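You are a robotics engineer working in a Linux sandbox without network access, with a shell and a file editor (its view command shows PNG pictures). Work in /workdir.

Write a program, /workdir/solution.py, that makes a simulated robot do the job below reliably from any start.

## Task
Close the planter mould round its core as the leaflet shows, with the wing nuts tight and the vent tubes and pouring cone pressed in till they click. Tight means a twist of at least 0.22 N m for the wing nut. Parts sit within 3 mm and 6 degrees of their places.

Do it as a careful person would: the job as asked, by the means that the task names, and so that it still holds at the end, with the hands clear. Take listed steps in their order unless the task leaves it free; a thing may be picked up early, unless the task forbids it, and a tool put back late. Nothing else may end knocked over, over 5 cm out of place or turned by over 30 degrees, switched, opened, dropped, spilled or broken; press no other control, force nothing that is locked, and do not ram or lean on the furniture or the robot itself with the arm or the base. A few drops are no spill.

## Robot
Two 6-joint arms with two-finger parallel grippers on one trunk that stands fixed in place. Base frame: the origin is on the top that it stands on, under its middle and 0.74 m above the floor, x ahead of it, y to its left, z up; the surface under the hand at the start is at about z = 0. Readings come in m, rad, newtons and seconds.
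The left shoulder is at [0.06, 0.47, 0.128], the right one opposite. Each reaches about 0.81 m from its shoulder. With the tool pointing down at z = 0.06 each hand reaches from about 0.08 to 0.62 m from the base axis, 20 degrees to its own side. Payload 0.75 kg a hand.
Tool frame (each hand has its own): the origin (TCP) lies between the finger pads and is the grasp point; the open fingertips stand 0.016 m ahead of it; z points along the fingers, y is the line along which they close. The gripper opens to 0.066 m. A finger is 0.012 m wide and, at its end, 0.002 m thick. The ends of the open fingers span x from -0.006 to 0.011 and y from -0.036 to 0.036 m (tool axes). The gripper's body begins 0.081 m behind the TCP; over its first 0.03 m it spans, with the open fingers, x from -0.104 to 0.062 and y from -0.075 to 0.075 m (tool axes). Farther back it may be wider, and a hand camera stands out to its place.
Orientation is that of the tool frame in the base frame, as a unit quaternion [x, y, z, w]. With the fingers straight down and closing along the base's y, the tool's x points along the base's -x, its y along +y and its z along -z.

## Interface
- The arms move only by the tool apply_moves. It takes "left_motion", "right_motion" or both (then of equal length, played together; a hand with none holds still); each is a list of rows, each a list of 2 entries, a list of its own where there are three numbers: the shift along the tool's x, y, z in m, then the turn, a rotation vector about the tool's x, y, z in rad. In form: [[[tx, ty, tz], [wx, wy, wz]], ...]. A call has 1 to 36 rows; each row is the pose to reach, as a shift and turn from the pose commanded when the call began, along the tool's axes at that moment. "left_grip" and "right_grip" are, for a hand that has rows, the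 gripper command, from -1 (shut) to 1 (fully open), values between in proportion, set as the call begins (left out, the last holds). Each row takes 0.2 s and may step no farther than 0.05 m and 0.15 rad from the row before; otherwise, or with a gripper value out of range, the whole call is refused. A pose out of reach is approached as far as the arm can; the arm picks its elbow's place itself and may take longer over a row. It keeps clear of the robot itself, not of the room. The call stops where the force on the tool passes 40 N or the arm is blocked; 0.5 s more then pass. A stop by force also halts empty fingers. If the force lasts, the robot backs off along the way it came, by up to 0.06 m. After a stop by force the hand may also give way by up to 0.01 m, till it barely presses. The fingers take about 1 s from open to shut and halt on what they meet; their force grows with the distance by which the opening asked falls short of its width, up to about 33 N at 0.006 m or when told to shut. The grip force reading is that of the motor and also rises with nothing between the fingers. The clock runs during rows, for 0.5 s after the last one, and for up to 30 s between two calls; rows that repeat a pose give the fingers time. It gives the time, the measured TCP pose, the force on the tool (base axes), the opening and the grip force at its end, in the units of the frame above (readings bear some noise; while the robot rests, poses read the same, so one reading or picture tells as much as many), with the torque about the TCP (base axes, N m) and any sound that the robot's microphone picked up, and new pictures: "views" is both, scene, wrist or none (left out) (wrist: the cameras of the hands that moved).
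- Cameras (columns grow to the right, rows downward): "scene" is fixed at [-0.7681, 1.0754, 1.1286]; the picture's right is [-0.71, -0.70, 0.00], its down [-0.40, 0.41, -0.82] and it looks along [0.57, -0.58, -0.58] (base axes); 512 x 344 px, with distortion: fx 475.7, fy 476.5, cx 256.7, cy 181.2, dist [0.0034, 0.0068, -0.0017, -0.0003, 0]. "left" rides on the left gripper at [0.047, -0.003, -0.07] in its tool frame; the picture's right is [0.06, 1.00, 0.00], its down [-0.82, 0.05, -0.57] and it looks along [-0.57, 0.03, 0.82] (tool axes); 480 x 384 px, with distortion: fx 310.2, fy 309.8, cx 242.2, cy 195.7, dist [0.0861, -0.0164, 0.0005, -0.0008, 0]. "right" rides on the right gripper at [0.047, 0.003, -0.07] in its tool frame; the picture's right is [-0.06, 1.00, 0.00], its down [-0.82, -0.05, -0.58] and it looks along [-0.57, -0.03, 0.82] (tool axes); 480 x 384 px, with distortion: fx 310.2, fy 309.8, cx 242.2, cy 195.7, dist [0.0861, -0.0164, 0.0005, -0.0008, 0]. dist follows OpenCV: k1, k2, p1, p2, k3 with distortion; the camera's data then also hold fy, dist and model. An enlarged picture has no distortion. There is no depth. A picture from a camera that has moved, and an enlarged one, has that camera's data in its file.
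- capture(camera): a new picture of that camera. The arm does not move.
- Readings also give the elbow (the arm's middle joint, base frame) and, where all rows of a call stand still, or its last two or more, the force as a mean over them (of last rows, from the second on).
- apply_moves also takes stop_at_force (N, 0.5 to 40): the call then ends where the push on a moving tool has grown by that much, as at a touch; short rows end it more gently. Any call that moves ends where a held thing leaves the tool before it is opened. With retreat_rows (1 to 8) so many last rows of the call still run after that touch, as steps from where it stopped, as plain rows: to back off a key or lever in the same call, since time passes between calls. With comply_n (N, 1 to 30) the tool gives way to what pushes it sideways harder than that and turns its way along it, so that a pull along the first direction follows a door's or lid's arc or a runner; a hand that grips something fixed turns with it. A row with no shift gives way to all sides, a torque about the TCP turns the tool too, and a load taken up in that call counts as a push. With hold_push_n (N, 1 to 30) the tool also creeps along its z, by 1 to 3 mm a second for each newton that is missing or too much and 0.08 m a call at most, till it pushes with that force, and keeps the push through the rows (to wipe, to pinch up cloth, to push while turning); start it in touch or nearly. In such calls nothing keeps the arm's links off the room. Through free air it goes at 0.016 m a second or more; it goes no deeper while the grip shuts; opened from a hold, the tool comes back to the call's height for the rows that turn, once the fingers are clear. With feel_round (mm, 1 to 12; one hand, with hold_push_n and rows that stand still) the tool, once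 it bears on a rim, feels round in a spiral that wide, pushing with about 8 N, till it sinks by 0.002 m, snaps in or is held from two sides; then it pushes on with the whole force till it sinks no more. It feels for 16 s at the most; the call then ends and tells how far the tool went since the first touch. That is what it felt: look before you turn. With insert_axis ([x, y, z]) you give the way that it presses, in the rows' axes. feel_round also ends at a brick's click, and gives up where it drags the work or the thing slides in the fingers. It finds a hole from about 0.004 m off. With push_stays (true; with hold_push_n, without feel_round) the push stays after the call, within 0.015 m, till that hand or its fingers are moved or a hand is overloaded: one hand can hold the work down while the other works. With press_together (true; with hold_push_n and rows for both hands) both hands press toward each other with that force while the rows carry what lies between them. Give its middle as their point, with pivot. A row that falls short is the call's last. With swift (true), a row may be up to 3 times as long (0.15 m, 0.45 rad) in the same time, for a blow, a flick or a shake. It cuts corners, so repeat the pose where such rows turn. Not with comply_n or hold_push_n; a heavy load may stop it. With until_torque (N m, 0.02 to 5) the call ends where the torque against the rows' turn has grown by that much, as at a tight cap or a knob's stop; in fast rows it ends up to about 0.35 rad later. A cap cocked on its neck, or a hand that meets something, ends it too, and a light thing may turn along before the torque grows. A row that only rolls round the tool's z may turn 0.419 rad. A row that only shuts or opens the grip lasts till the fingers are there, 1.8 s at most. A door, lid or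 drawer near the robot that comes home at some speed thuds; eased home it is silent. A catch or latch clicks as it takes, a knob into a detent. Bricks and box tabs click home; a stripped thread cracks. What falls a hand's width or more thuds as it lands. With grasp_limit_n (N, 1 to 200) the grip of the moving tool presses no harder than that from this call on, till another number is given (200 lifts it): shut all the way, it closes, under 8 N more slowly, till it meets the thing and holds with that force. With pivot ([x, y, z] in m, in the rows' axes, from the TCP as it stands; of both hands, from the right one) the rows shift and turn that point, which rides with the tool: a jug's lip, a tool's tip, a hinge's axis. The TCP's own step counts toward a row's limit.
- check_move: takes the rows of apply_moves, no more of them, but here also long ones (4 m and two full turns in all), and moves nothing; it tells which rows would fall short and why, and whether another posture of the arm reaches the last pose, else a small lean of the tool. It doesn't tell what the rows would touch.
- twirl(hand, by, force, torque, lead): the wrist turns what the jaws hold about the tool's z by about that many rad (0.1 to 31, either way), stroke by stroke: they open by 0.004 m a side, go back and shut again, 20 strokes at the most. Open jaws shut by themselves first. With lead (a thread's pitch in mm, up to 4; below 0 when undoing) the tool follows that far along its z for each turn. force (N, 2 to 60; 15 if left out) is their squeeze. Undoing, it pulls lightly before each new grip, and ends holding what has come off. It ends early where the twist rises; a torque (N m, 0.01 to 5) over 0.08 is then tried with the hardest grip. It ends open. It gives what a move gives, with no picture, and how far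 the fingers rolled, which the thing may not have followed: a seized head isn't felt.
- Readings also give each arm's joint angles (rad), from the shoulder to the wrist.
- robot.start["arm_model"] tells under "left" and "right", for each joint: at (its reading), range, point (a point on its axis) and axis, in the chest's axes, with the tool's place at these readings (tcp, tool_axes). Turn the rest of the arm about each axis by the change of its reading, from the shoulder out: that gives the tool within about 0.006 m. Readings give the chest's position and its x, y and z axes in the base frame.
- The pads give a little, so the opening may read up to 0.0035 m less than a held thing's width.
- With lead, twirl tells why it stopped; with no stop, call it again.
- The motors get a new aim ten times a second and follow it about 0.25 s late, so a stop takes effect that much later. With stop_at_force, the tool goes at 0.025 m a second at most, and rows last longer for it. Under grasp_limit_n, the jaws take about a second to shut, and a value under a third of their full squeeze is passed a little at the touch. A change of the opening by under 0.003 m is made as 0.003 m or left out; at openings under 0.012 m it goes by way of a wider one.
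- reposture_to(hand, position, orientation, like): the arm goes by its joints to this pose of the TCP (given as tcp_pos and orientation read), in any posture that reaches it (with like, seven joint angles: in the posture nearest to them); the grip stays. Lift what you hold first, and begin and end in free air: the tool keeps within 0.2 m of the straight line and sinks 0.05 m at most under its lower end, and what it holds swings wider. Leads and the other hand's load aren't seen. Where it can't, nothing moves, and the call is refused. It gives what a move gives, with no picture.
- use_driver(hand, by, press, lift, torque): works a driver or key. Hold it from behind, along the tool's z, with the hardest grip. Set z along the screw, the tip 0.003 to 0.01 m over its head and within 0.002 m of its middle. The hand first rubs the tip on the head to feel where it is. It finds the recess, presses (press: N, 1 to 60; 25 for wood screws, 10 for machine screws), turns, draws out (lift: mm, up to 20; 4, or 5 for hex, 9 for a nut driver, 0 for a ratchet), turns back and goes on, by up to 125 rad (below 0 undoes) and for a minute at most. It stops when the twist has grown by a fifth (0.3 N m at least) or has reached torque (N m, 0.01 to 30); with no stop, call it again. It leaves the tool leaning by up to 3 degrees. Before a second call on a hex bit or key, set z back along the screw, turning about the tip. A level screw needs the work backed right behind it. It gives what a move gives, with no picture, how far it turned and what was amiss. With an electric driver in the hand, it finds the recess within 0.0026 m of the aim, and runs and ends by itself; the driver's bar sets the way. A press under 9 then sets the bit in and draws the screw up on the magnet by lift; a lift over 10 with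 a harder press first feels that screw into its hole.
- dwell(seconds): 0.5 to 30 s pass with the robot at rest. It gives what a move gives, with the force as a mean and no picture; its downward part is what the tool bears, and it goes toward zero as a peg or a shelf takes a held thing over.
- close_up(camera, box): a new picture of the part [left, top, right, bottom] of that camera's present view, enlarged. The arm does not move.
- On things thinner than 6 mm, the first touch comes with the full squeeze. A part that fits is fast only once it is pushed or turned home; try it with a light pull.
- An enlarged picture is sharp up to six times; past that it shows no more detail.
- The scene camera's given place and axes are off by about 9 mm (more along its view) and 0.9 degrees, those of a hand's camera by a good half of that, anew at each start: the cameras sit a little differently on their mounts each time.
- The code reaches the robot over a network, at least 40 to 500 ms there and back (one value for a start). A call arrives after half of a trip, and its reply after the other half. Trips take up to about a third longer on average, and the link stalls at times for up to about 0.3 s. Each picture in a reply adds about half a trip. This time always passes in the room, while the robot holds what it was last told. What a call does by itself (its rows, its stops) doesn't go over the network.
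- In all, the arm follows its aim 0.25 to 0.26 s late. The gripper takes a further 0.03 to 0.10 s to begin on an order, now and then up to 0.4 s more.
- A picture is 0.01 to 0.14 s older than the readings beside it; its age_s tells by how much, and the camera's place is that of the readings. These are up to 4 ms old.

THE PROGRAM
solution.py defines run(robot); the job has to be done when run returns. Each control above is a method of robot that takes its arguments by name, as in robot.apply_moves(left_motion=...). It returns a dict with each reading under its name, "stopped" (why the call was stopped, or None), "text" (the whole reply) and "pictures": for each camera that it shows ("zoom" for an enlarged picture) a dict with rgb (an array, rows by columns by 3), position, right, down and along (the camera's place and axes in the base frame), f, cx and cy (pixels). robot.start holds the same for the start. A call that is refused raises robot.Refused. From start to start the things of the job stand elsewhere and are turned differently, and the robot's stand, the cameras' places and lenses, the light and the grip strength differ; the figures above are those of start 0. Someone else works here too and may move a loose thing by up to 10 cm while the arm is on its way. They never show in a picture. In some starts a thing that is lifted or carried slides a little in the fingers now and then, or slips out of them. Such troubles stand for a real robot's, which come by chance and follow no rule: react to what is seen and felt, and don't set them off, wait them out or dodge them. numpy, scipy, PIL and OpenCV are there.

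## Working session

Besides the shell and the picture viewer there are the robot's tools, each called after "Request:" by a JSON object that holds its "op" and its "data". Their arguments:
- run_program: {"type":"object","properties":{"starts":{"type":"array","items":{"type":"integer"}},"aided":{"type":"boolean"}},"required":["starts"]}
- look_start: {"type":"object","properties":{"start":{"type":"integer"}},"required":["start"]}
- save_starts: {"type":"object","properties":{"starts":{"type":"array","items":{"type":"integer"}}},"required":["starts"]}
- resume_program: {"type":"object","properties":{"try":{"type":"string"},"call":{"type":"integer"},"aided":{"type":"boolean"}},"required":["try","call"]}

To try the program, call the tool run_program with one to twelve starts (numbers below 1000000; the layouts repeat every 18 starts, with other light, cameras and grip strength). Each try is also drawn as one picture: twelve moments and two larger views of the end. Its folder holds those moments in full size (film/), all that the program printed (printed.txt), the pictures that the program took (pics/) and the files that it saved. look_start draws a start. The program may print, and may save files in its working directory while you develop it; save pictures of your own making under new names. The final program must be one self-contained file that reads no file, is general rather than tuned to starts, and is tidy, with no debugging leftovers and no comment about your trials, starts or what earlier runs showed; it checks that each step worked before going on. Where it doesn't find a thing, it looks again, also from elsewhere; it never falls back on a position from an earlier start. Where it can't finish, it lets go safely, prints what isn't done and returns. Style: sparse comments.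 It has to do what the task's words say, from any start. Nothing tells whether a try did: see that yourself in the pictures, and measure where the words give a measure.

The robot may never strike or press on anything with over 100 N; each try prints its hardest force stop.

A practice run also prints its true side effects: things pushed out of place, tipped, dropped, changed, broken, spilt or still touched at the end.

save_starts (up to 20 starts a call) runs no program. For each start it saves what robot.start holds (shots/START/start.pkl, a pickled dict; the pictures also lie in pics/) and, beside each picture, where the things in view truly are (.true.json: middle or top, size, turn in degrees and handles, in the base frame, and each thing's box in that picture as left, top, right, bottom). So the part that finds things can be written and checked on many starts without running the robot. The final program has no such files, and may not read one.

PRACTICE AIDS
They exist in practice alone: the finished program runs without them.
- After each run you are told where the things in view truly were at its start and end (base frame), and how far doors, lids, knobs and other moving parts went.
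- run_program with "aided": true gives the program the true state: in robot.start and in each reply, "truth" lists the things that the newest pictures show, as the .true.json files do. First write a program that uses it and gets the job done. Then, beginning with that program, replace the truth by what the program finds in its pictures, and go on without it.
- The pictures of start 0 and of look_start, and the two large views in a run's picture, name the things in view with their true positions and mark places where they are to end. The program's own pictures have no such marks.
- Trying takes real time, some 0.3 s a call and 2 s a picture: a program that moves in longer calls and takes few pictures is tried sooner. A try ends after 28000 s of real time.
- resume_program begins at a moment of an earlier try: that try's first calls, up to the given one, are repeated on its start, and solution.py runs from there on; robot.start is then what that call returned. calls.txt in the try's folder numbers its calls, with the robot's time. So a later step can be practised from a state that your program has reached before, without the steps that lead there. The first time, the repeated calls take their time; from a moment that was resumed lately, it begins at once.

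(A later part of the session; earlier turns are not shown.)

```bash
cd /workdir && cat src/i_start.py src/g_find.py; cat dev/lab.py
```

```text
# ---------------------------------------------------------------- getting to know the table

def places(lo, hi):
    grid = np.mgrid[lo[0]:hi[0]:0.03, lo[1]:hi[1]:0.03].reshape(2, -1).T
    grid = np.c_[grid, np.full(len(grid), 0.03)]
    return grid[Map(STAND).gaps(grid) > 0]


TABLE = (0.0, -0.58), (0.66, 0.63)
LID_TOP = 0.116
FLOORS = 0, 0.019, LID_TOP      # the table, the plate or a block, the lid


def cover(height):
    """What the arms keep above until they know what stands on the table."""
    return [(prism(box(500, 800), 0, height, ANY), shift(0.3))]


class Bench(Hands):
    def calibrate_fingers(self, cal, arm):
        poses = [self.gaze(arm, np.array([0.3, arm.shoulder[1] / 2, 0]), 0.42, yaw * DEG, 15 * DEG)
                 for yaw in range(0, 360, 30)]
        q = self.usable(arm, poses, self.map())
        self.travel(arm, arm.fk(min(q, key=lambda p: duration([arm.q, p]))), OPEN)
        arm.gain = table_gain(self.robot.capture(camera=arm.side)["pictures"][arm.side]["rgb"])
        shots = [self.shoot(arm)]
        for opening in (0.04, 0.018):
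            arm.set_fingers(opening)
            shots.append(self.shoot(arm))
        cal.add_fingers(shots, (8 * MM, 3 * MM, 1 * MM, 0.4 * MM))
        return shots

    def landmark(self, thing, shot, guess, error):
        spread = np.array([1, 1, 1, 0.25, 0.25, 0.25]) * error / MM
        return Fit(thing.kind.mesh, guess, [shot], frame(thing.centre()), spread, error, self.around(thing))

    def calibrate_on_plate(self, cal, shot):
        plate, centre = self.plate, self.plate.pose[:2, 3]
        guesses = [plate.pose]
        if sum(s.arm is shot.arm for s, t in cal.sightings if t) < 3:
            found = Search([shot], centre - 0.15, centre + 0.15).find(PLATE, 1, [], 0)
            guesses += [PLATE.nearest(f.pose, plate.pose) for f in found]
        fit = max((self.landmark(plate, shot, guess, 12 * MM) for guess in guesses), key=lambda f: f.quality)
        fit = self.landmark(plate, shot, fit.pose, 6 * MM)
        self.note("cal", shot, fit, cal)
        if fit.quality > 0.6:
            cal.add(shot, plate, fit)
            cal.solve()

    def calibrate_on_all(self, cal, shots, error):
        for thing in self.things:
            for shot in seeing(shots, thing.centre(), 0.9):
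                fit = self.landmark(thing, shot, thing.pose, error)
                cal.sightings.pop((shot, thing), None)
                if fit.quality > 0.6 and fit.seen > 60:
                    cal.add(shot, thing, fit)
        cal.solve()
        self.note("calibrated", cal)

    def first_sight(self, kind, shots):
        """The thing's pose in the first picture that shows it well; the cameras do not agree yet."""
        for shot in shots:
            for fit in Search([shot]).find(kind, 1, [], 0):
                self.note("first", kind, fit)
                if fit.quality > 0.6:
                    return fit.pose
        raise Trouble("the %s was not found" % kind.name)

    def place_leaflet(self, guess, shots):
        """The leaflet's stand is only to be kept clear of, by a wider margin where it was seen poorly."""
        shots = [s for s in shots if s.view.inside(s.pixels(apply(guess, LEAFLET.points[::50]))).mean() > 0.1]
        fit = shots and Fit(LEAFLET.mesh, guess, shots, frame(guess[:3, 3]), (15, 15, 1, 0.2, 0.5, 3), 15 * MM)
        pose, margin = (fit.pose, 0.011) if fit and fit.support > 0.5 and fit.seen > 250 else (guess, 0.02)
        self.note("leaflet", margin, U(pose), fit and (round(fit.support, 2), fit.seen))
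        self.leaflet = [(LEAFLET.mesh, shift(x, y) @ pose) for x in (-margin, 0) for y in (-margin, margin)]

    def missing(self, kind):
        return kind.count - sum(t.kind is kind for t in self.things)

    def add_found(self, kind, search, enough=ENOUGH, fallen=False):
        """Where a thing was sought in vain before, it takes more to believe in one."""
        count = self.missing(kind)
        fits = search.find(kind, count, self.meshes() + STAND + self.leaflet, 4, fallen) if count else []
        for fit in fits:
            fit.support -= 0.06 * sum(t.kind is kind and norm(t.centre() - fit.centre) < 0.015 for t in self.missed)
        fits.sort(key=lambda f: -f.support)
        self.note("found", kind, fits)
        self.things += [Thing(kind, kind.settled(fit.pose, fit.pose)) for fit in fits[:count] if fit.support > enough]

    def take_stock(self, kinds, shots, fallen=False):
        """Finds all things of these kinds, and takes more pictures for as long as some are missing."""
        for attempt in range(3):
            if attempt:
                shots += self.survey(places(*TABLE), 0.38, 4, shots)
            search = Search(shots)
            for kind in kinds:
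                if kind is CLIP:
                    self.clips_in_sockets(shots)
                self.add_found(kind, search, ENOUGH - 0.05 * attempt, fallen or attempt > 0)
            if not any(self.missing(kind) for kind in kinds):
                break

    def clips_in_sockets(self, shots):
        for holder in [t for t in self.things if t.kind is CLIP_BLOCK]:
            sockets = apply(holder.pose, np.outer([-78, -26, 26, 78], EX) * MM)[:, :2]
            search = Search(shots, sockets.min(0) - 0.01, sockets.max(0) + 0.01)
            search.within &= norm(search.ground[:, :, None] - sockets, axis=3).min(2) < 0.009
            self.add_found(CLIP, search, 0.3)

    def look_for(self, kind):
        """Looks where a thing was last seen, also on top of other things, and then all over the table."""
        if kind in self.last_seen:
            centre = self.last_seen.pop(kind)[:2]
            shots = self.survey(places(centre - 0.13, centre + 0.13), 0.32, 3)
            for floor in FLOORS:
                self.add_found(kind, Search(shots, centre - 0.2, centre + 0.2, floor), 0.52, True)
        if self.missing(kind):
            shots = self.survey(places(*TABLE), 0.42, 10)
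            for floor in FLOORS:
                self.add_found(kind, Search(shots, floor=floor), 0.5, True)
        if self.missing(kind):
            self.take_stock([kind], shots, True)

    def get_ready(self):
        cal = Calibration(self.arms)
        self.fixtures = cover(130)
        for arm in self.arms:
            self.park(arm)
        scene = Shot(None, self.robot.capture(camera="scene")["pictures"]["scene"])
        self.fixtures = cover(260)
        hands = [shot for arm in self.arms[::-1] for shot in self.calibrate_fingers(cal, arm)]
        shots = self.survey(places(*TABLE), 0.42, 10)
        plate, leaflet = (self.first_sight(kind, [scene] + shots) for kind in (PLATE, LEAFLET))
        self.plate = Thing(PLATE, plate)
        self.things = [self.plate]
        self.fixtures = cover(130) + [(LEAFLET.mesh, shift(-0.02, y) @ leaflet) for y in (-0.02, 0.02)]
        close = []
        for arm in self.arms[::-1]:
            for _ in self.tour(arm, self.varied_views(arm, apply(self.plate.pose, [0, 0, 0.04]), 5)):
                close.append(self.shoot(arm, self.plate.points(), 0.015))
                self.calibrate_on_plate(cal, close[-1])
        cal.add_fingers(hands, [0.6 * MM])
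        self.calibrate_on_all(cal, shots + close, 6 * MM)
        self.place_leaflet(frame(self.plate.pose[:3, 3] - plate[:3, 3]) @ leaflet, shots + close)
        self.take_stock([LID, QUARTER, CORE], shots)
        for error in (8 * MM, 4 * MM):
            self.calibrate_on_all(cal, shots + close, error)
        self.take_stock([VENT_BLOCK, CLIP_BLOCK, CLIP, TUBE, CONE, NUT], shots)
        self.fixtures = self.leaflet
        self.note("stock", shots)
# ---------------------------------------------------------------- finding things

ENOUGH = 0.45       # share of a thing's edges that a picture has to bear out


def clues(shot):
    """For each colour class, how much each pixel speaks for it; grey things show by their contrast."""
    view = shot.view
    size = max(5, int(5 * MM * view.f / shot.camera()[2, 3]) | 1)
    out = likeness(view.rgb)
    out[WHITE] *= ramp(view.rgb.min(2), 0.45, 0.62)
    contrast = cv2.morphologyEx(np.sqrt(view.rgb.mean(2)), cv2.MORPH_GRADIENT, np.ones((size, size)))
    coloured = cv2.dilate(out[[ORANGE, GREEN, BLUE]].max(0), np.ones((size + 2, size + 2)))
    out[STEEL] = ramp(contrast, 0.04, 0.14) * (1 - coloured)
    return out


def silhouette(shot, placed, floor=0.0):
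    """Where the fingers are in a picture, and what stands higher than a floor."""
    mask = np.zeros(shot.view.size[::-1], np.uint8)
    C = inv(shot.camera())
    stage = Stage(shot.fingers() + [(m, C @ T) for m, T in placed] + [(FINGERS[0], shift(z=-1))])
    high = apply(shot.camera(), np.dstack([stage.xy, np.ones_like(stage.w)]) / stage.w[..., None])[..., 2].max(1)
    uv = shot.view.c + shot.view.f * stage.xy[high > floor + 0.004]
    for corners in np.round(np.clip(uv, -9000, 9000)).astype(np.int32):
        cv2.fillConvexPoly(mask, corners, 1)
    return cv2.dilate(mask, np.ones((7, 7), np.uint8))


def seeing(shots, point, within=1.05):
    """The shots that show a point, the nearest to their middle first."""
    off = [abs((shot.pixels(point) / shot.view.size - [0.5, 0.45]) * 2).max() for shot in shots]
    return [shots[k] for k in np.argsort(off) if off[k] < within]


class Search:
    """Looks for things in several pictures at once: every place on the table is tried against the colours seen
    along the rays through it, and the best places are checked by fitting the thing's edges."""

    CELL = 0.003

    def __init__(self, shots, lo=(-0.04, -0.6), hi=(0.69, 0.6), floor=0.0):
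        self.shots, self.clues, self.floor = shots, [clues(shot) for shot in shots], floor
        self.chance = np.random.default_rng(0)
        self.ground = np.mgrid[lo[0] - 0.06:hi[0] + 0.06:self.CELL, lo[1] - 0.06:hi[1] + 0.06:self.CELL]
        self.ground = self.ground.transpose(1, 2, 0)
        self.within = ((self.ground > lo) & (self.ground < hi)).all(2) & (norm(self.ground, axis=2) > 0.1)

    def level(self, z):
        return np.dstack([self.ground, np.full(self.within.shape, self.floor + z)])

    def layer(self, maps, z):
        total, P = 0, self.level(z)
        for shot, picture in zip(self.shots, maps):
            uv = np.clip(shot.pixels(P), -9, 9000).astype(np.float32)
            total = total + cv2.remap(picture, uv, None, cv2.INTER_LINEAR)
        return total[..., 0] / np.maximum(total[..., 1], 1)

    def votes(self, kind, rest, maps):
        """Yaws and, for each, how well the thing would explain the colours at every place."""
        P = apply(rest, kind.marks)
        levels = np.linspace(P[:, 2].max(), P[:, 2].min(), min(5, int(np.ptp(P[:, 2]) / 0.012) + 1), endpoint=False)
        if np.ptp(P[:, 2]) < 0.025:
            slices = [(self.layer(maps, np.percentile(P[:, 2], 75)), P)]
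        else:
            slices = [(self.layer(maps, z), P[abs(P[:, 2] - z) < 0.0065]) for z in levels]
        yaws = np.arange(0, 360 / (kind.order or 360) if abs(rest[2, 2]) > 0.99 else 360, 15) * DEG
        if kind is LEAFLET:
            yaws = np.arange(-12, 13, 6) * DEG
        half = int(norm(P[:, :2], axis=1).max() / self.CELL) + 6
        scores = np.zeros((len(yaws),) + self.within.shape, np.float32)
        for score, yaw in zip(scores, yaws):
            for layer, points in slices:
                inside = np.zeros((2 * half + 1,) * 2, np.float32)
                i, j = np.round(apply(turn(z=yaw), points)[:, :2] / self.CELL).astype(int).T + half
                inside[i, j] = 1
                halo = cv2.dilate(inside, np.ones((9, 9))) - cv2.dilate(inside, np.ones((5, 5)))
                score += cv2.filter2D(layer, -1, inside / inside.sum() - 0.7 * halo / halo.sum()) / len(slices)
        return yaws, scores

    def best_views(self, kind, pose, free):
        """The shots that show most of a thing, the best first."""
        P, worth = apply(pose, kind.points[::len(kind.points) // 40 + 1]), []
        for shot, mask in zip(self.shots, free):
            uv = shot.pixels(P)
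            u, v = uv[shot.view.inside(uv, 3)].astype(int).T
            worth.append((mask[v, u].sum() / len(P)) ** 2 * shot.view.f / norm(P[0] - shot.camera()[:3, 3]))
        return [self.shots[k] for k in np.argsort(worth)[::-1] if worth[k] > 0.4 * max(worth)]

    @staticmethod
    def fit(kind, guess, shot, known, error, count):
        centre = apply(guess, kind.centre)
        near = [(m, T) for m, T in known if norm(apply(T, m.V.mean(0)) - centre) < 0.2]
        axes = flat(*centre[:2], heading(guess[:, 2]), centre[2])
        sway = (0.3, 0.3) if abs(guess[2, 2]) > 0.9 else (8, 2)
        return Fit(kind.mesh, guess, [shot], axes, (8, 8, 1, *sway, 15), error, near, count)

    def check(self, kind, guesses, views, known):
        """The guess that fits best, each picture for itself since they agree only to some millimetres."""
        error, options = 0.002 + 0.03 * max(kind.size), []
        rough = sorted((self.fit(kind, g, views[0], known, error, 50) for g in guesses), key=lambda f: -f.support)
        for first in rough:
            if len(options) < 3 and all(kind.differ(first.pose, o.pose) > 0.003 for o in options):
                fits = [self.fit(kind, first.pose, shot, known, error, 120) for shot in views[:3]]
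                best = max(fits, key=lambda f: f.support * f.seen ** 0.3)
                best.support = (2 * best.support + np.mean([f.support for f in fits])) / 3
                options.append(best)
        return max(options, key=lambda f: f.support)

    def variants(self, kind, pose, rests):
        """Other ways in which a thing might lie at about the same place."""
        centre, scatter = apply(pose, kind.centre)[:2], self.chance.normal
        return [flat(*scatter(centre, 0.003), heading(pose[:, 2]) - heading(rest[:, 2]) + scatter(yaw, 8) * DEG, self.floor)
                @ rest for rest in rests if abs(rest[2, 2]) < 0.9 for yaw in (-45, -20, 0, 0, 20, 45, 90, 160, 200, 270)]

    def find(self, kind, count, known, tries=3, fallen=False):
        """Fits for up to `count` things besides the known ones, and the failed candidates, the best first."""
        holders = [(m, T) for m, T in known if kind in (CLIP, TUBE) and (m.C == WOOD).all() and not self.floor]
        solid = [(m, T) for m, T in known if not holders or (m.C != WOOD).any()]
        free = [np.float32(1 - silhouette(shot, solid, self.floor)) for shot in self.shots]
        maps = [np.dstack([clue[kind.clue].max(0) * mask, mask]) for clue, mask in zip(self.clues, free)]
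        rests = kind.rests + (kind.fallen if fallen else [])
        ballots = [self.votes(kind, rest, maps) for rest in rests]
        sockets = Map(holders + STAND).gaps(self.level(0)) < 0
        for rest, (_, scores) in zip(rests, ballots):
            scores *= sockets == (apply(rest, kind.mesh.V)[:, 2].min() > MM)
        heights, found = Map(solid + STAND), []
        vacant = self.within & (heights.gaps(self.level(0.004)) > (0 if self.floor else 0.003))
        if self.floor:
            vacant &= heights.gaps(self.level(-0.004)) <= 0
        best = np.max([scores.max(0) for _, scores in ballots], 0)
        for _ in range(count + tries):
            vote, peak = (best * vacant).max(), self.ground.reshape(-1, 2)[(best * vacant).argmax()]
            good = [f for f in found if f.support > ENOUGH]
            if vote < 0.1 or len(good) >= count and vote < 0.7 * min(f.vote for f in good[:count]):
                break
            near = vacant & (norm(self.ground - peak, axis=2) < 0.006 + 0.2 * max(kind.size))
            vacant &= norm(self.ground - peak, axis=2) > 0.004 + 0.5 * np.sort(kind.size)[1]
            guesses = [(s[near].max(), flat(*self.ground[near][s[near].argmax()], yaw, self.floor) @ rest)
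                       for rest, (yaws, scores) in zip(rests, ballots) for yaw, s in zip(yaws, scores)]
            guesses = sorted(guesses, key=lambda o: -o[0])[:max(24, 12 * len(rests))]
            guesses = [g for v, g in guesses if v > 0.8 * vote - 0.05]
            views = self.best_views(kind, guesses[0], free)
            if not views:
                continue
            others = known + [(kind.mesh, f.pose) for f in good]
            fit = self.check(kind, guesses, views, others)
            for _ in range(3):
                if fallen and 0.35 < fit.support < 0.65:
                    fit = self.check(kind, self.variants(kind, fit.pose, rests) + [fit.pose], views, others)
            fit.vote, fit.centre = vote, apply(fit.pose, kind.centre)
            twins = [f for f in found if norm(f.centre - fit.centre) < 0.004 + 0.6 * min(kind.size)]
            if all(fit.support > f.support for f in twins):
                found = sorted([f for f in found if f not in twins] + [fit], key=lambda f: -f.support)
            if fit.support > ENOUGH:
                vacant &= Map([(kind.mesh, fit.pose)]).gaps(self.level(0)) > 0.003
        return found
"""dev harness: checkpoints, logging, truth seeds"""
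from eng import *
import copyreg, time, traceback, os
KINDS={k.name:k for k in list(globals().values()) if isinstance(k,Kind)}
def _kind(n): return KINDS[n]
copyreg.pickle(Kind,lambda k:(_kind,(k.name,)))
def _view(u8,d):
    v=View.__new__(View); v.__dict__.update(d); v.rgb=u8.astype(np.float32); return v
copyreg.pickle(View,lambda v:(_view,(v.rgb.astype(np.float16),{k:x for k,x in v.__dict__.items() if k!='rgb'})))
def say(*a):
    with open('o.txt','a') as f: print(' '.join(' '.join(str(x).split()) if isinstance(x,np.ndarray) else str(x) for x in a),file=f)
def U(T): return np.round(untwist(T)*np.repeat([1e3,1/DEG],3),1)+0.0
import eng; eng.U=U
class Rob:
    def __init__(s,robot,n=0,start=None):
        s.r=robot; s.n=n; s.Refused=robot.Refused; s.start=start or robot.start; s.log=[]; s.truth={}; s.truths=[]; s.time=0; s.wall=0
    def __getattr__(s,name):
        if name.startswith('__'): raise AttributeError(name)
        def f(**k):
            t=time.time(); out=getattr(s.r,name)(**k); s.n+=1; s.wall+=time.time()-t
            s.time=out.get('time_s',s.time)
            if 'truth' in out:
                s.truth=out['truth']
                if name=='close_up': s.truths.append(s.truth)
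            s.log.append((s.n,name,k,dict({a:b for a,b in out.items() if a!='pictures' and (a!='truth' or name=='close_up')},cams={c:{a:b for a,b in p.items() if a!='rgb'} for c,p in out.get('pictures',{}).items()})))
            known=('time_s','left_','right_','chest ')
            extra=[l for l in out['text'].split('\n') if l and not l.startswith(known) and 'of its own' not in l and 'joints allow' not in l and not l.startswith('truth')]
            if extra or out['stopped']: name=='capture' or say('   [%d %s]'%(s.n,name),out['stopped'] or '',' | '.join(extra)[:400])
            return out
        return f
    def __reduce__(s): return (dict,(dict(n=s.n,start=s.start),))
def checkpoint(job,name):
    os.makedirs('/workdir/ck',exist_ok=True)
    pickle.dump(job,open('/workdir/ck/%s.pkl'%name,'wb'))
    say('== checkpoint',name,os.path.basename(os.getcwd()),'call',job.robot.n,'t=%.0f'%job.robot.time)
def restore(robot,name):
    job=pickle.load(open('/workdir/ck/%s.pkl'%name,'rb'))
    job.robot=Rob(robot,**job.robot)
    for a in job.arms: a.robot=job.robot
    return job
def snap(job,tag,shots,*fits):
    ims=[draw(s.view,[e for f in fits for e in f.edges if e.view is s.view]) for s in shots]
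    cv2.imwrite('d_%04d_%s.jpg'%(job.robot.n,tag.replace(' ','')),np.hstack(ims))
def rel(a,b,c): O=frame(c); return U(inv(a@O)@b@O)
def note(self,what,*a):
    sp=lambda f:'%.2f/%d'%(f.support,f.seen)
    if what=='cal': pass
    elif what=='first': say('  first',a[0].name,'%.2f %.2f'%(a[1].vote,a[1].quality),U(a[1].pose))
    elif what=='calibrated': say('  misfit %.1f %.1f'%(np.median(a[0].misfit),a[0].misfit.max()),U(self.plate.pose))
    elif what=='found':
        if a[1]: say('  found',a[0].name,'|'.join('%.2f (%.2f,%.2f)'%(f.support,*f.centre[:2]) for f in a[1][:a[0].count+1]))
    elif what=='stock': cv2.imwrite('top.png',top(self,a[0]))
    elif what=='step':
        n=sum(t.done for t in self.things); say('== step',n,a[0].name,'call',self.robot.n,'t=%.0f'%self.robot.time); pickle.dump(self,open('ck_%d.pkl'%n,'wb'))
    elif what=='mould':
        fit,shot=a; say('  mould',sp(fit),U(inv(self.plate.pose)@fit.pose)); snap(self,'m',[shot],fit,*[f for f in getattr(note,'held',[]) if f.edges[0].view is shot.view])
    elif what=='held':
        arm,firm,slid,shot=a; t=shot.tool(); say('  held',sp(firm),U(inv(t)@firm.pose@inv(arm.grasp)),sp(slid),U(inv(t)@slid.pose@inv(arm.grasp))); note.held=[slid if slid.support>firm.support+.1 else firm]
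    elif what=='examine':
        thing,fits,shot,plate=a; ref=plate@thing.seat if thing.seat is not None else thing.pose
        say('  examine',*[x for f in fits for x in (sp(f),rel(ref,f.pose,thing.kind.centre*[1,1,0]))]); snap(self,'x',[shot],fits[0])
    elif what=='locate':
        thing,fits,best,shot=a; say('  locate',[sp(f) for f in fits],U(inv(frame(thing.centre()))@best.pose@inv(thing.pose)@frame(thing.centre()))); snap(self,'l',[shot],best)
    elif what=='go':
        if a[2]<0.008: say('  go',a[0],np.round(a[1],2),'gap %.0f'%(a[2]*1e3),a[3])
    else: say(' ',what,*a)
def top(job,shots):
    G=np.mgrid[.72:-.08:-.001,.66:-.66:-.001].transpose(1,2,0); P=np.dstack([G,np.full(G.shape[:2],.01)]); best=np.full(G.shape[:2],9.); im=np.zeros(G.shape[:2]+(3,),np.float32)
    for sh in shots:
        uv=sh.pixels(P).astype(np.float32); free=cv2.remap(np.float32(1-silhouette(sh,[])),uv,None,cv2.INTER_NEAREST)
        d=np.where(free>0,norm(P[...,:2]-sh.camera()[:2,3],axis=2),9); m=d<best; best[m]=d[m]; im[m]=cv2.remap(sh.view.rgb,uv,None,cv2.INTER_LINEAR)[m]
    im=(np.clip(im*1.4,0,1)*255).astype(np.uint8)[:,:,::-1].copy()
    for t in job.things:
        for p in t.points()[t.points()[:,2]<.02][::2]: cv2.circle(im,(int((.66-p[1])*1e3),int((.72-p[0])*1e3)),1,(0,255,0),-1)
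    return im
def resume(robot,path):
    job=pickle.load(open('/workdir/runs/'+path,'rb')); job.robot=Rob(robot,**job.robot)
    for a in job.arms: a.robot=job.robot
    return job
Hands.note=note
def truth_pose(t):
    x,y,z=t['centre']; yaw=t['yaw']*DEG; n=t['name']
    if n=='mould plate': return PLATE,flat(x,y,yaw)
    if n=='mould core': return CORE,flat(x,y,0)
    if n=='mould quarter': return QUARTER,flat(x,y,yaw)@shift(-.061)
    if n=='flange clip': return CLIP,flat(x,y,yaw,.005)
    if n=='mould lid': return LID,flat(x,y,yaw)
    if n=='wing nut': return NUT,flat(x,y,yaw,.009)@turn(x=np.pi/2)@shift(z=-.0115)
    if n=='vent tube': return TUBE,flat(x,y,yaw+np.pi/2,.0065)@turn(x=np.pi/2)@shift(z=-.0245)
    if n=='pouring cone': return CONE,flat(x,y,0)
def watchdog(cpu=2500,wall=4500):
    import threading
    t0=time.time(); c0=time.process_time()
    def watch():
        while True:
            threading.Event().wait(5)
            if time.process_time()-c0>cpu or time.time()-t0>wall: say('WATCHDOG'); os._exit(1)
    threading.Thread(target=watch,daemon=True).start()
def guarded(f):
    def run(robot):
        box=[]; t=time.time(); watchdog(); pickle.dump(robot.start,open('start.pkl','wb'))
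        try: f(robot,box)
        except Exception: say(traceback.format_exc())
        if box:
            r=box[0].robot; pickle.dump(r.log,open('log.pkl','wb'))
            say('calls',r.n,'sim %.0f'%r.time,'wall %.0f'%(time.time()-t),'in calls %.0f'%r.wall,'cpu %.0f'%time.process_time())
    return run

def truths(job,name):
    return [(t['centre'],t['yaw'],t['tilt']) for t in job.robot.truth if name in t['name']]

import json
class Replay:
    """gives back a run's replies in order, whatever is asked"""
    class Refused(Exception): pass
    def __init__(s,folder):
        s.folder=folder; s.log=pickle.load(open(folder+'/log.pkl','rb')); s.start=pickle.load(open(folder+'/start.pkl','rb')); s.k=0
        s.files=sorted((f for f in glob.glob(folder+'/pics/*.png') if '/000_' not in f),key=lambda f:int(os.path.basename(f).split('_')[0]))
    def __getattr__(s,name):
        def f(**k):
            n,nm,args,out=s.log[s.k]; s.k+=1; assert nm==name,(n,nm,name)
            out=dict(out,pictures={})
            for cam in out['cams']: out['pictures'][cam]=dict(out['cams'][cam],rgb=cv2.imread(s.files.pop(0))[:,:,::-1].copy())
            return out
        return f
def all_truths(lists):
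    out={}
    for L in lists:
        for t in L: out[t['name'],round(t['centre'][0],2),round(t['centre'][1],2)]=t
    return list(out.values())
class Run:
    """offline access to a run's pictures"""
    def __init__(s,name,ck=None):
        s.folder='/workdir/runs/'+name.strip('/'); s.log=pickle.load(open(s.folder+'/log.pkl','rb'))
        s.by={n:(nm,a,o) for n,nm,a,o in s.log}
        fs=sorted((f for f in glob.glob(s.folder+'/pics/*.png') if '/000_' not in f),key=lambda f:int(os.path.basename(f).split('_')[0]))
        s.pics=dict(zip([n for n,nm,a,o in s.log for c in o['cams']],fs))
        s.load(ck)
    def load(s,ck=None):
        s.job=pickle.load(open(s.folder+'/ck_%d.pkl'%ck if ck is not None else sorted(glob.glob(s.folder+'/ck_*.pkl'))[0],'rb')); return s.job
    def shot(s,n):
        nm,a,o=s.by[n]; arm=[x for x in s.job.arms if x.side==a['camera']][0]
        for k in range(n,0,-1):
            if k in s.by and arm.side+'_tcp_pos' in s.by[k][2]: arm.read(s.by[k][2]); break
        return Shot(arm,dict(o['cams']['zoom'],rgb=cv2.imread(s.pics[n])[:,:,::-1].copy()))
    def truth(s,n,name=''):
        return [t for t in s.by[n][2].get('truth',[]) if name in t['name']]
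class Abort(BaseException): pass
_note=note
def capped(self,what,*a):
    _note(self,what,*a)
    if what=='TROUBLE':
        capped.n+=1; say('    truth',[(t['name'][-7:],t['centre'],t['tilt']) for t in self.robot.truth if t['tilt'] not in (0,90)][:4])
        if capped.n>capped.most or self.robot.time>capped.time: raise RuntimeError('dev cap')
capped.n=0; capped.most=9; capped.time=2500
Hands.note=capped
```

```bash
cd /workdir && cat dev/full.py dev/build.py dev/sum.sh dev/t_q.py dev/t_bias.py tmp/ed.py; sed -n 1,30p dev/eng.py; nproc; ls runs | tail -12
```

```text
import sys; sys.path.insert(0,'/workdir/dev')
from lab import *
@guarded
def run(robot,box):
    job=Job(Rob(robot)); box.append(job)
    try:
        job.get_ready(); job.build()
    except Trouble as t: say('GAVE UP',t)
    job.finish(); say('LEFT',[(k.name,job.undone(k)) for k in SEATS if job.undone(k)])
"""concatenates src/*.py into solution.py, without the dev notes"""
import glob, re, ast, sys
HEAD='''"""Closes the planter mould: core, quarters, clips, lid, wing nuts, vent tubes and pouring cone, in that order.

The wrist cameras find the parts by fitting their shapes to the pictures. Each part is seen in the fingers together
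with its place before it goes in, and is looked at again after it has been let go.
"""
'''
parts=[open(f).read().strip('\n') for f in sorted(glob.glob('/workdir/src/[a-y]_*.py'))]
text=HEAD+'\n\n\n'.join(parts)+'\n'
tree=ast.parse(text); lines=text.split('\n'); drop=set()
def is_note(n): return isinstance(n,ast.Expr) and isinstance(n.value,ast.Call) and isinstance(n.value.func,ast.Attribute) and n.value.func.attr=='note'
for n in ast.walk(tree):
    if isinstance(n,ast.FunctionDef) and n.name=='note': drop|=set(range(n.lineno-2,n.end_lineno))
    for field in ('body','orelse'):
        b=getattr(n,field,None)
        if isinstance(b,list) and b:
            if all(is_note(x) for x in b): print('WARNING only notes in block at',b[0].lineno,lines[b[0].lineno-1])
            for x in b:
                if is_note(x): drop|=set(range(x.lineno-1,x.end_lineno))
text='\n'.join(l for k,l in enumerate(lines) if k not in drop)
compile(text,'solution.py','exec')
assert 'note' not in text and not re.search(r'\bU\(',text)
out=sys.argv[1] if len(sys.argv)>1 else '/workdir/solution.py'
open(out,'w').write(text)
print(out,len(text.split('\n')),'lines; longest',max(map(len,text.split('\n'))))
#!/bin/bash
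# sum.sh RUN : short account of a batch
for d in /workdir/runs/$1_*; do echo "#### $(basename $d)"; grep -E "^==|TROUBLE|GAVE|^LEFT|^calls|Trace|Error|left the tool|thud|crack|out of reach|trouble" $d/o.txt | awk '/^==/{printf "%s%s:%s ", (nl?"":""), $3, substr($NF,3); nl=1; next} {if(nl)print ""; nl=0; print substr($0,1,110)}' | uniq -c | sed 's/^ *1 //'; done
from lab import *
import sys
r=Run(sys.argv[1]); lo,hi=int(sys.argv[2]),int(sys.argv[3]); what=sys.argv[4]
plate=None
for n in sorted(r.by):
    if r.by[n][0]!='close_up': continue
    T=r.by[n][2].get('truth',[])
    for t in T:
        if t['name']=='mould plate': plate=t
    if lo<=n<=hi:
        out=[]
        for t in T:
            d=(np.array(t['centre'])-plate['centre'])*1e3
            if what in t['name'] and norm(d[:2])<float(sys.argv[5] if len(sys.argv)>5 else 120):
                a=heading(d)/DEG-plate['yaw']
                out.append('r%.1f a%.1f z%.0f yaw%.0f tilt%d'%(norm(d[:2]),wrap(a,360),t['centre'][2]*1e3,wrap(t['yaw']-plate['yaw'],360),t['tilt']))
        print(n,' | '.join(out))
"""line-up estimate against the truth"""
from lab import *
import sys,re
np.set_printoptions(precision=1,suppress=True,linewidth=200)
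NAME={'quarter':'mould quarter','clip':'flange clip','wing':'wing nut','vent':'vent tube'}
rows={}
for d in sorted(x for p in sys.argv[1:] for x in glob.glob('/workdir/runs/%s_*'%p)):
    log=pickle.load(open(d+'/log.pkl','rb')); by={n:o for n,nm,a,o in log}
    calls=[int(os.path.basename(f)[2:6]) for f in sorted(glob.glob(d+'/d_*_m.jpg'))]
    k=-1; prev=''; last=None; plate=None
    for l in open(d+'/o.txt'):
        w=l.split()
        if not w: continue
        if w[0]=='take': kind=w[1]; side=[x for x in w if x in('left','right')][0]; grip=np.array(re.findall(r'\[([^\]]*)\]',l)[1].split(),float)
        if w[0]=='mould' and prev!='mould': k+=1
        if w[0]=='off' and kind in NAME and k<len(calls):
            e=np.array(' '.join(re.findall(r'\[([^\]]*)\]',l)).split(),float); n=calls[k]
            for m in range(n,0,-1):
                pl=[t for t in by.get(m,{}).get('truth',[]) if t['name']=='mould plate']
                if pl: break
            pl=pl[0]; P=flat(*pl['centre'][:2],pl['yaw']*DEG)
            cam=by[n]['cams']['zoom']
            z={'quarter':.073,'clip':.13,'wing':.135,'vent':.138}[kind]
            T=[t for t in by[n].get('truth',[]) if t['name']==NAME[kind] and t['centre'][2]>z]
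            if len(T)==1 and T[0]['tilt']<4 and norm(e[:3])<6:
                c=np.array(T[0]['centre']); r={'quarter':(63 if c[2]>.12 else 61.5),'clip':82.3,'wing':94,'vent':43}[kind]
                d0=c[:2]-P[:2,3]; a=heading(d0); first=(45 if kind in('quarter','wing') else 0)+pl['yaw']; a0=a-wrap(a-first*DEG,np.pi/2)
                goal=P[:2,3]+r*MM*np.array([np.cos(a0),np.sin(a0)])
                h={'quarter':45,'clip':42,'wing':11.5,'vent':24.5}[kind]
                est=-(e[:3]+np.cross(e[3:]*DEG,[0,0,h]))
                zt={'quarter':(158 if c[2]>.12 else 80),'clip':153.3,'wing':141.5,'vent':143.9}[kind]
                err=np.r_[(c[:2]-goal)*1e3,c[2]*1e3-zt]-est
                R=rot([0,0,-a0]); v=unit(c-cam['position']); Rv=rot([0,0,-heading(v)])
                rows.setdefault(kind,[]).append((os.path.basename(d),n,side,R@err,Rv@err,R@v))
        prev=w[0]
for kind,L in rows.items():
    A=np.array([x[3] for x in L]); B=np.array([x[4] for x in L])
    print(kind,len(L),'radial/tang/z mean',A.mean(0),'sd',A.std(0),'| along view/across',B.mean(0),B.std(0))
    if kind=='clip':
        for x in L: print('   ',x[0],x[1],x[2],x[3],x[5])
import re
def sub(path,old,new,count=1):
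    s=open('/workdir/src/'+path).read()
    assert s.count(old)>=1,(path,old[:60])
    assert count!=1 or s.count(old)==1,('many',path,old[:60])
    open('/workdir/src/'+path,'w').write(s.replace(old,new))
def between(path,a,b,new):
    """replaces from the start of a up to the start of b (or the end)"""
    s=open('/workdir/src/'+path).read()
    assert s.count(a)==1,(path,a,s.count(a))
    i=s.index(a); j=s.index(b,i+1) if b else len(s)
    open('/workdir/src/'+path,'w').write(s[:i]+new+s[j:])
import glob, pickle, os, sys
for _f in sorted(glob.glob('/workdir/src/[a-y]_*.py')):
    exec(compile(open(_f).read(), _f, 'exec'), globals())
np.set_printoptions(precision=4, suppress=True, linewidth=200)

def load(run):
    return pickle.load(open(glob.glob('/workdir/runs/%03d_*/log.pkl'%run)[0],'rb'))
def campose(pic):
    R=np.c_[pic['right'],pic['down'],pic['along']]
    u,_,vt=np.linalg.svd(R)
    return frame(pic['position'],u@vt)
def zooms(log):
    """list of dict(tag, cam, pic, state)"""
    out=[]; st={}; tag=None
    for n,k,o in log:
        if n=='note': tag=k['tag']; continue
        st={**st,**{a:b for a,b in o.items() if a!='pictures'}}
        if n=='close_up': out.append(dict(tag=tag,cam=k['camera'],pic=o['pictures']['zoom'],state=st,box=k['box']))
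    return out
def gain_of(rgb):
    a=rgb.reshape(-1,3).astype(float); m=a.max(1); s=(m-a.min(1))/(m+1)
    g=a[(s<0.25)&(m>50)]
    g=np.median(g,0)
    return 0.4/g
def draw(view, edges, scale=1, bright=1.5):
    im=(np.clip(view.rgb*bright,0,1)**0.85*255).astype(np.uint8)[:,:,::-1].copy()
    im=cv2.resize(im,None,fx=scale,fy=scale,interpolation=cv2.INTER_CUBIC)
    for e in edges:
        sure=getattr(e,'sure',np.ones(len(e.uv)))
        for p,s in zip(getattr(e,'now',e.uv),sure):
2
042_start1
042_start13
042_start15
042_start8
043_start21
043_start22
043_start23
043_start26
043_start27
043_start31
043_start33
043_start34
```

```bash
cd /workdir && grep -n "TROUBLE\|== step" runs/043_start27/o.txt | tail -22; grep -n "TROUBLE" runs/043_start31/o.txt runs/043_start26/o.txt runs/043_start33/o.txt runs/043_start34/o.txt
```

```text
94:== step 3 quarter call 171 t=329
117:== step 4 quarter call 192 t=358
140:== step 5 clip call 218 t=395
157:== step 6 clip call 236 t=433
185:  TROUBLE a clip went missing
204:== step 7 clip call 288 t=606
221:== step 8 clip call 306 t=643
226:  TROUBLE a clip went missing
261:== step 9 lid call 362 t=783
277:== step 10 wing nut call 378 t=810
315:== step 11 wing nut call 439 t=972
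357:  TROUBLE the wing nut did not go in
366:  TROUBLE the fingers did not get round a wing nut
372:  TROUBLE the fingers did not get round a wing nut
429:== step 12 wing nut call 633 t=1410
473:== step 13 wing nut call 704 t=1590
476:  TROUBLE a wing nut went missing
481:  TROUBLE no wing nut was found that could be taken
485:  TROUBLE a wing nut went missing
494:  TROUBLE a wing nut went missing
501:  TROUBLE a wing nut went missing
533:    self.note("TROUBLE", trouble)
runs/043_start31/o.txt:63:  TROUBLE a quarter went missing
runs/043_start31/o.txt:73:  TROUBLE a quarter went missing
runs/043_start31/o.txt:131:  TROUBLE no quarter was found that could be taken
runs/043_start31/o.txt:135:  TROUBLE no quarter was found that could be taken
runs/043_start31/o.txt:139:  TROUBLE no quarter was found that could be taken
runs/043_start31/o.txt:143:  TROUBLE no quarter was found that could be taken
runs/043_start31/o.txt:147:  TROUBLE no quarter was found that could be taken
runs/043_start31/o.txt:151:  TROUBLE no quarter was found that could be taken
runs/043_start31/o.txt:155:  TROUBLE no quarter was found that could be taken
runs/043_start26/o.txt:20:  TROUBLE the fingers did not get round a core
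runs/043_start33/o.txt:112:  TROUBLE the fingers did not get round a quarter
runs/043_start33/o.txt:317:  TROUBLE a wing nut went missing
runs/043_start33/o.txt:545:  TROUBLE no clear way for the right arm
runs/043_start33/o.txt:548:  TROUBLE no clear way for the right arm
runs/043_start34/o.txt:333:  TROUBLE the fingers did not get round a wing nut
runs/043_start34/o.txt:375:  TROUBLE no wing nut was found that could be taken
runs/043_start34/o.txt:448:  TROUBLE a vent tube went missing
runs/043_start34/o.txt:487:  TROUBLE a vent tube went missing
runs/043_start34/o.txt:596:  TROUBLE a vent tube went missing
```

```bash
cd /workdir && tail -qn1 runs/043_*/o.txt; sed -n 48,135p runs/043_start31/o.txt | cut -c1-220
```

```text
calls 607 sim 1432 wall 1953 in calls 1849 cpu 80
calls 408 sim 884 wall 1077 in calls 989 cpu 60
calls 795 sim 1765 wall 2115 in calls 2013 cpu 88
calls 777 sim 1850 wall 2155 in calls 2050 cpu 81
calls 735 sim 1672 wall 2204 in calls 2062 cpu 116
calls 228 sim 407 wall 448 in calls 370 cpu 53
calls 843 sim 1822 wall 2204 in calls 2096 cpu 97
calls 921 sim 2004 wall 2587 in calls 2469 cpu 96
  off [-0.3 -0.9 -2.6] [-0.1 0. -0.1]
  held 0.63/167 [-0.7 1.1 0.1 0. 0.3 -1.2] 0.65/166 [-1.7 1.3 0.9 0.3 0.9 -0.7]
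  mould 0.53/281 [-0.1 -0.1 -0.4 0. 0.2 -0.2]
  off [-0.2 -0.2 -1.8] [ 0.1 0.1 -0.3]
  height [-0.4 -0.7 2.4] [ 1.8 -2.3 6.2]
  mould 0.54/272 [ 0. -0.1 0. 0. 0.2 0. ]
  examine 0.77/176 [-0.1 0.8 0.1 0.3 0.4 -0.4] 0.77/176 [-0.1 0.8 0.1 0.3 0.4 -0.4] 0.77/177 [ 0. 0.9 0. 0.6 0.4 -0.6]
== step 2 quarter call 114 t=224
  plans [inf inf inf] [20, 23, 16]
  relay (np.float64(4.1), 'left', array([ 242.8,   -4.5,    0. ,    0. ,    0. , -150. ]))
  take quarter left [0.274 0.218 0.045] 1.0 [ 0. 0. -1.] 0
  locate ['0.76/95', '0.75/96', '0.75/96'] [ 1.2 -0.4 0.1 0.2 0.1 0.4]
  at [-0.1 1. -1. 0. -0.3 -0.2]
  gap 0.0053 33.2
   [119 apply_moves] stopped in row 3 (left hand): the held thing left the tool; the commanded pose is now the measured one stopped in row 3 (left hand): the held thing left the tool; the commanded pose is now the measur
  TROUBLE a quarter went missing
    truth []
  found quarter 0.75 (0.28,0.22)
  plans [inf inf inf] [23, 20, 16]
  relay (np.float64(4.1), 'left', array([ 242.8,   -4.5,    0. ,    0. ,    0. , -150. ]))
  take quarter left [0.145 0.134 0.045] 1.0 [ 0. 0. -1.] 0
  locate ['0.77/95', '0.79/95', '0.77/95'] [ 1.3 -0.6 0.2 0.1 0. 3.5]
  at [ 0.2 0.7 0.9 -0.6 0.2 0.3]
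  gap 0.0053 32.4
   [135 apply_moves] stopped in row 1 (left hand): the held thing left the tool; the commanded pose is now the measured one stopped in row 1 (left hand): the held thing left the tool; the commanded pose is now the measur
  TROUBLE a quarter went missing
    truth []
  found quarter 0.67 (0.19,0.16)|0.17 (0.24,0.18)
  plans [inf inf] [22, 16]
  relay (np.float64(4.1), 'left', array([ 242.8,   -4.5,    0. ,    0. ,    0. , -150. ]))
  take quarter left [0.276 0.216 0.044] 1.0 [ 0. 0. -1.] 0
  locate ['0.75/93', '0.77/93', '0.77/94'] [ 1.2 -1.7 0.6 0.2 0.1 1.1]
  at [ 0.7 1.3 0.6 0.3 -0.3 -0.1]
  gap 0.0053 32.9
  held 0.56/182 [-0.2 -0.7 0.7 -0.3 0. 0. ] 0.60/181 [-0.2 -0.7 0.8 -0.3 0. 0. ]
  plans [1.2 inf] [30, 20]
  take quarter right [ 0.19 -0.035 0.045] 1.0 [ 0.07 0.25 -0.97] 0.3
  locate ['0.69/92', '0.71/93', '0.70/92'] [-2.4 -1.4 0. 0. -0.2 -0.8]
  at [ 0.5 1. 1.1 0. 0.3 -0.2]
  gap 0.0057 33.4
  held 0.50/164 [-0.2 1.2 1.2 0.2 0.8 -1.3] 0.53/164 [-0.8 1.2 1.8 0.3 1.1 -1.2]
  mould 0.60/242 [ 0.7 -0.7 -0.1 0.1 -0.2 0.3]
  off [-2.3 0.7 -6.6] [ 0.2 0.5 -0.7]
  held 0.49/164 [-0.2 1.2 1.1 0.2 0.8 -1.3] 0.52/163 [-1. 1.2 1.9 0.3 1.2 -1. ]
  mould 0.60/247 [ 0.2 -0.5 0. 0.1 -0.1 0.2]
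  off [0.7 0.1 1.3] [-0.2 -0.1 0.2]
  height [1.6 0.2 0.4] [12.1 17.1 4.1]
  height [ 1.1 -1. 1.4] [0.7 1.7 3.6]
  held 0.54/164 [-0.3 1.2 1.2 0.3 0.9 -1.3] 0.57/164 [-1.1 1.2 2. 0.3 1.2 -1.1]
  mould 0.56/267 [-0.3 -0.2 -1. 0.3 -0.1 0. ]
  off [-2. 0.9 -5.4] [-0.2 0.1 -0. ]
  held 0.54/165 [-0.3 1.2 1.2 0.2 0.8 -1.4] 0.57/161 [-1.1 1.2 2.1 0.2 1.2 -1.1]
  mould 0.59/267 [ 0. 0. -0.5 0.2 -0.2 0. ]
  off [-1.4 -1.5 1.7] [-0.5 0.2 -0.1]
  height [ 0.8 -0.3 1.2] [3.1 3.9 7.5]
  mould 0.59/277 [-0.1 0.2 -0.1 0.3 -0.2 0.1]
  examine 0.61/164 [ 0.3 0. -0.9 0.3 0.5 -0.1] 0.61/164 [ 0.3 0. -0.9 0.3 0.5 -0.1] 0.65/162 [ 0.4 0.1 -1.6 0.5 0.5 -0.3]
== step 3 quarter call 190 t=338
  plans [1.8] [20]
  take quarter left [0.432 0.29 0.045] 1.0 [ 0.07 0.25 -0.97] 0.3
  locate ['0.75/73', '0.75/73', '0.76/74'] [ 0.1 0.3 0.3 -0.3 0.1 0.4]
  at [ 0.4 0.6 0.2 0.3 0. -0.3]
  gap 0.0057 33.4
  held 0.71/151 [-0.7 1.1 0.7 0.1 0.5 -1.4] 0.76/145 [-1.8 1.3 1.6 0.2 1. -1.1]
  mould 0.55/230 [-0.3 0.6 0.2 0. 0.1 0. ]
  off [ 2.1 1.1 -9.6] [ 0.3 -0. -0.7]
  held 0.69/152 [-0.6 1.1 0.7 0. 0.4 -1.5] 0.76/147 [-1.5 1.3 1.5 0.1 0.8 -1.2]
  mould 0.55/231 [-0.2 0.5 0.4 0. 0.1 0. ]
  off [ 0.3 0.5 -0.8] [ 0.3 -0. 0. ]
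  height [0.1 1.9 0.7] [ 0.7 -2.8 -2.2]
  height [-0.3 1. -1.4] [-0.5 -1.5 2.7]
  held 0.66/147 [-0.8 1.1 0.9 -0.1 0.5 -1.4] 0.78/130 [-2.4 1.4 2.2 0. 1.4 -0.8]
  mould 0.52/249 [-0.3 0.4 -0.4 0. 0.2 0. ]
  off [ 0.9 -0.7 -0.9] [0.8 0.5 0.8]
  held 0.76/131 [-0.2 0. 0.2 -0.5 0. 0. ] 0.79/127 [-1.3 0.1 1. -0.5 0.6 0.6]
  mould 0.52/249 [-0.4 0.2 -0.5 0.1 0.2 0. ]
  off [0.7 0.6 0.9] [ 0.1 -0.6 0.3]
  height [-0.4 -0.2 1.7] [ 1.1 -2.1 8.5]
  mould 0.45/256 [0.1 0.4 0.4 0. 0.1 0.1]
  examine 0.58/141 [ 0.1 0.3 -0.2 0.3 0.2 0.4] 0.58/141 [ 0.1 0.3 -0.2 0.3 0.2 0.4] 0.62/166 [ 0.3 0.4 -0.9 0.6 0.1 0.2]
== step 4 quarter call 213 t=377
  plans [] []
  locate ['0.77/90', '0.75/90', '0.10/80', '0.05/111'] [ 0.5 -0.1 0.1 -0.6 -0.3 -0.2]
  TROUBLE no quarter was found that could be taken
    truth []
  plans [] []
  locate ['0.69/84', '0.68/84', '0.17/110', '0.10/105'] [ 0.2 -0.4 -0.1 0.2 0.3 0.2]
  TROUBLE no quarter was found that could be taken
```

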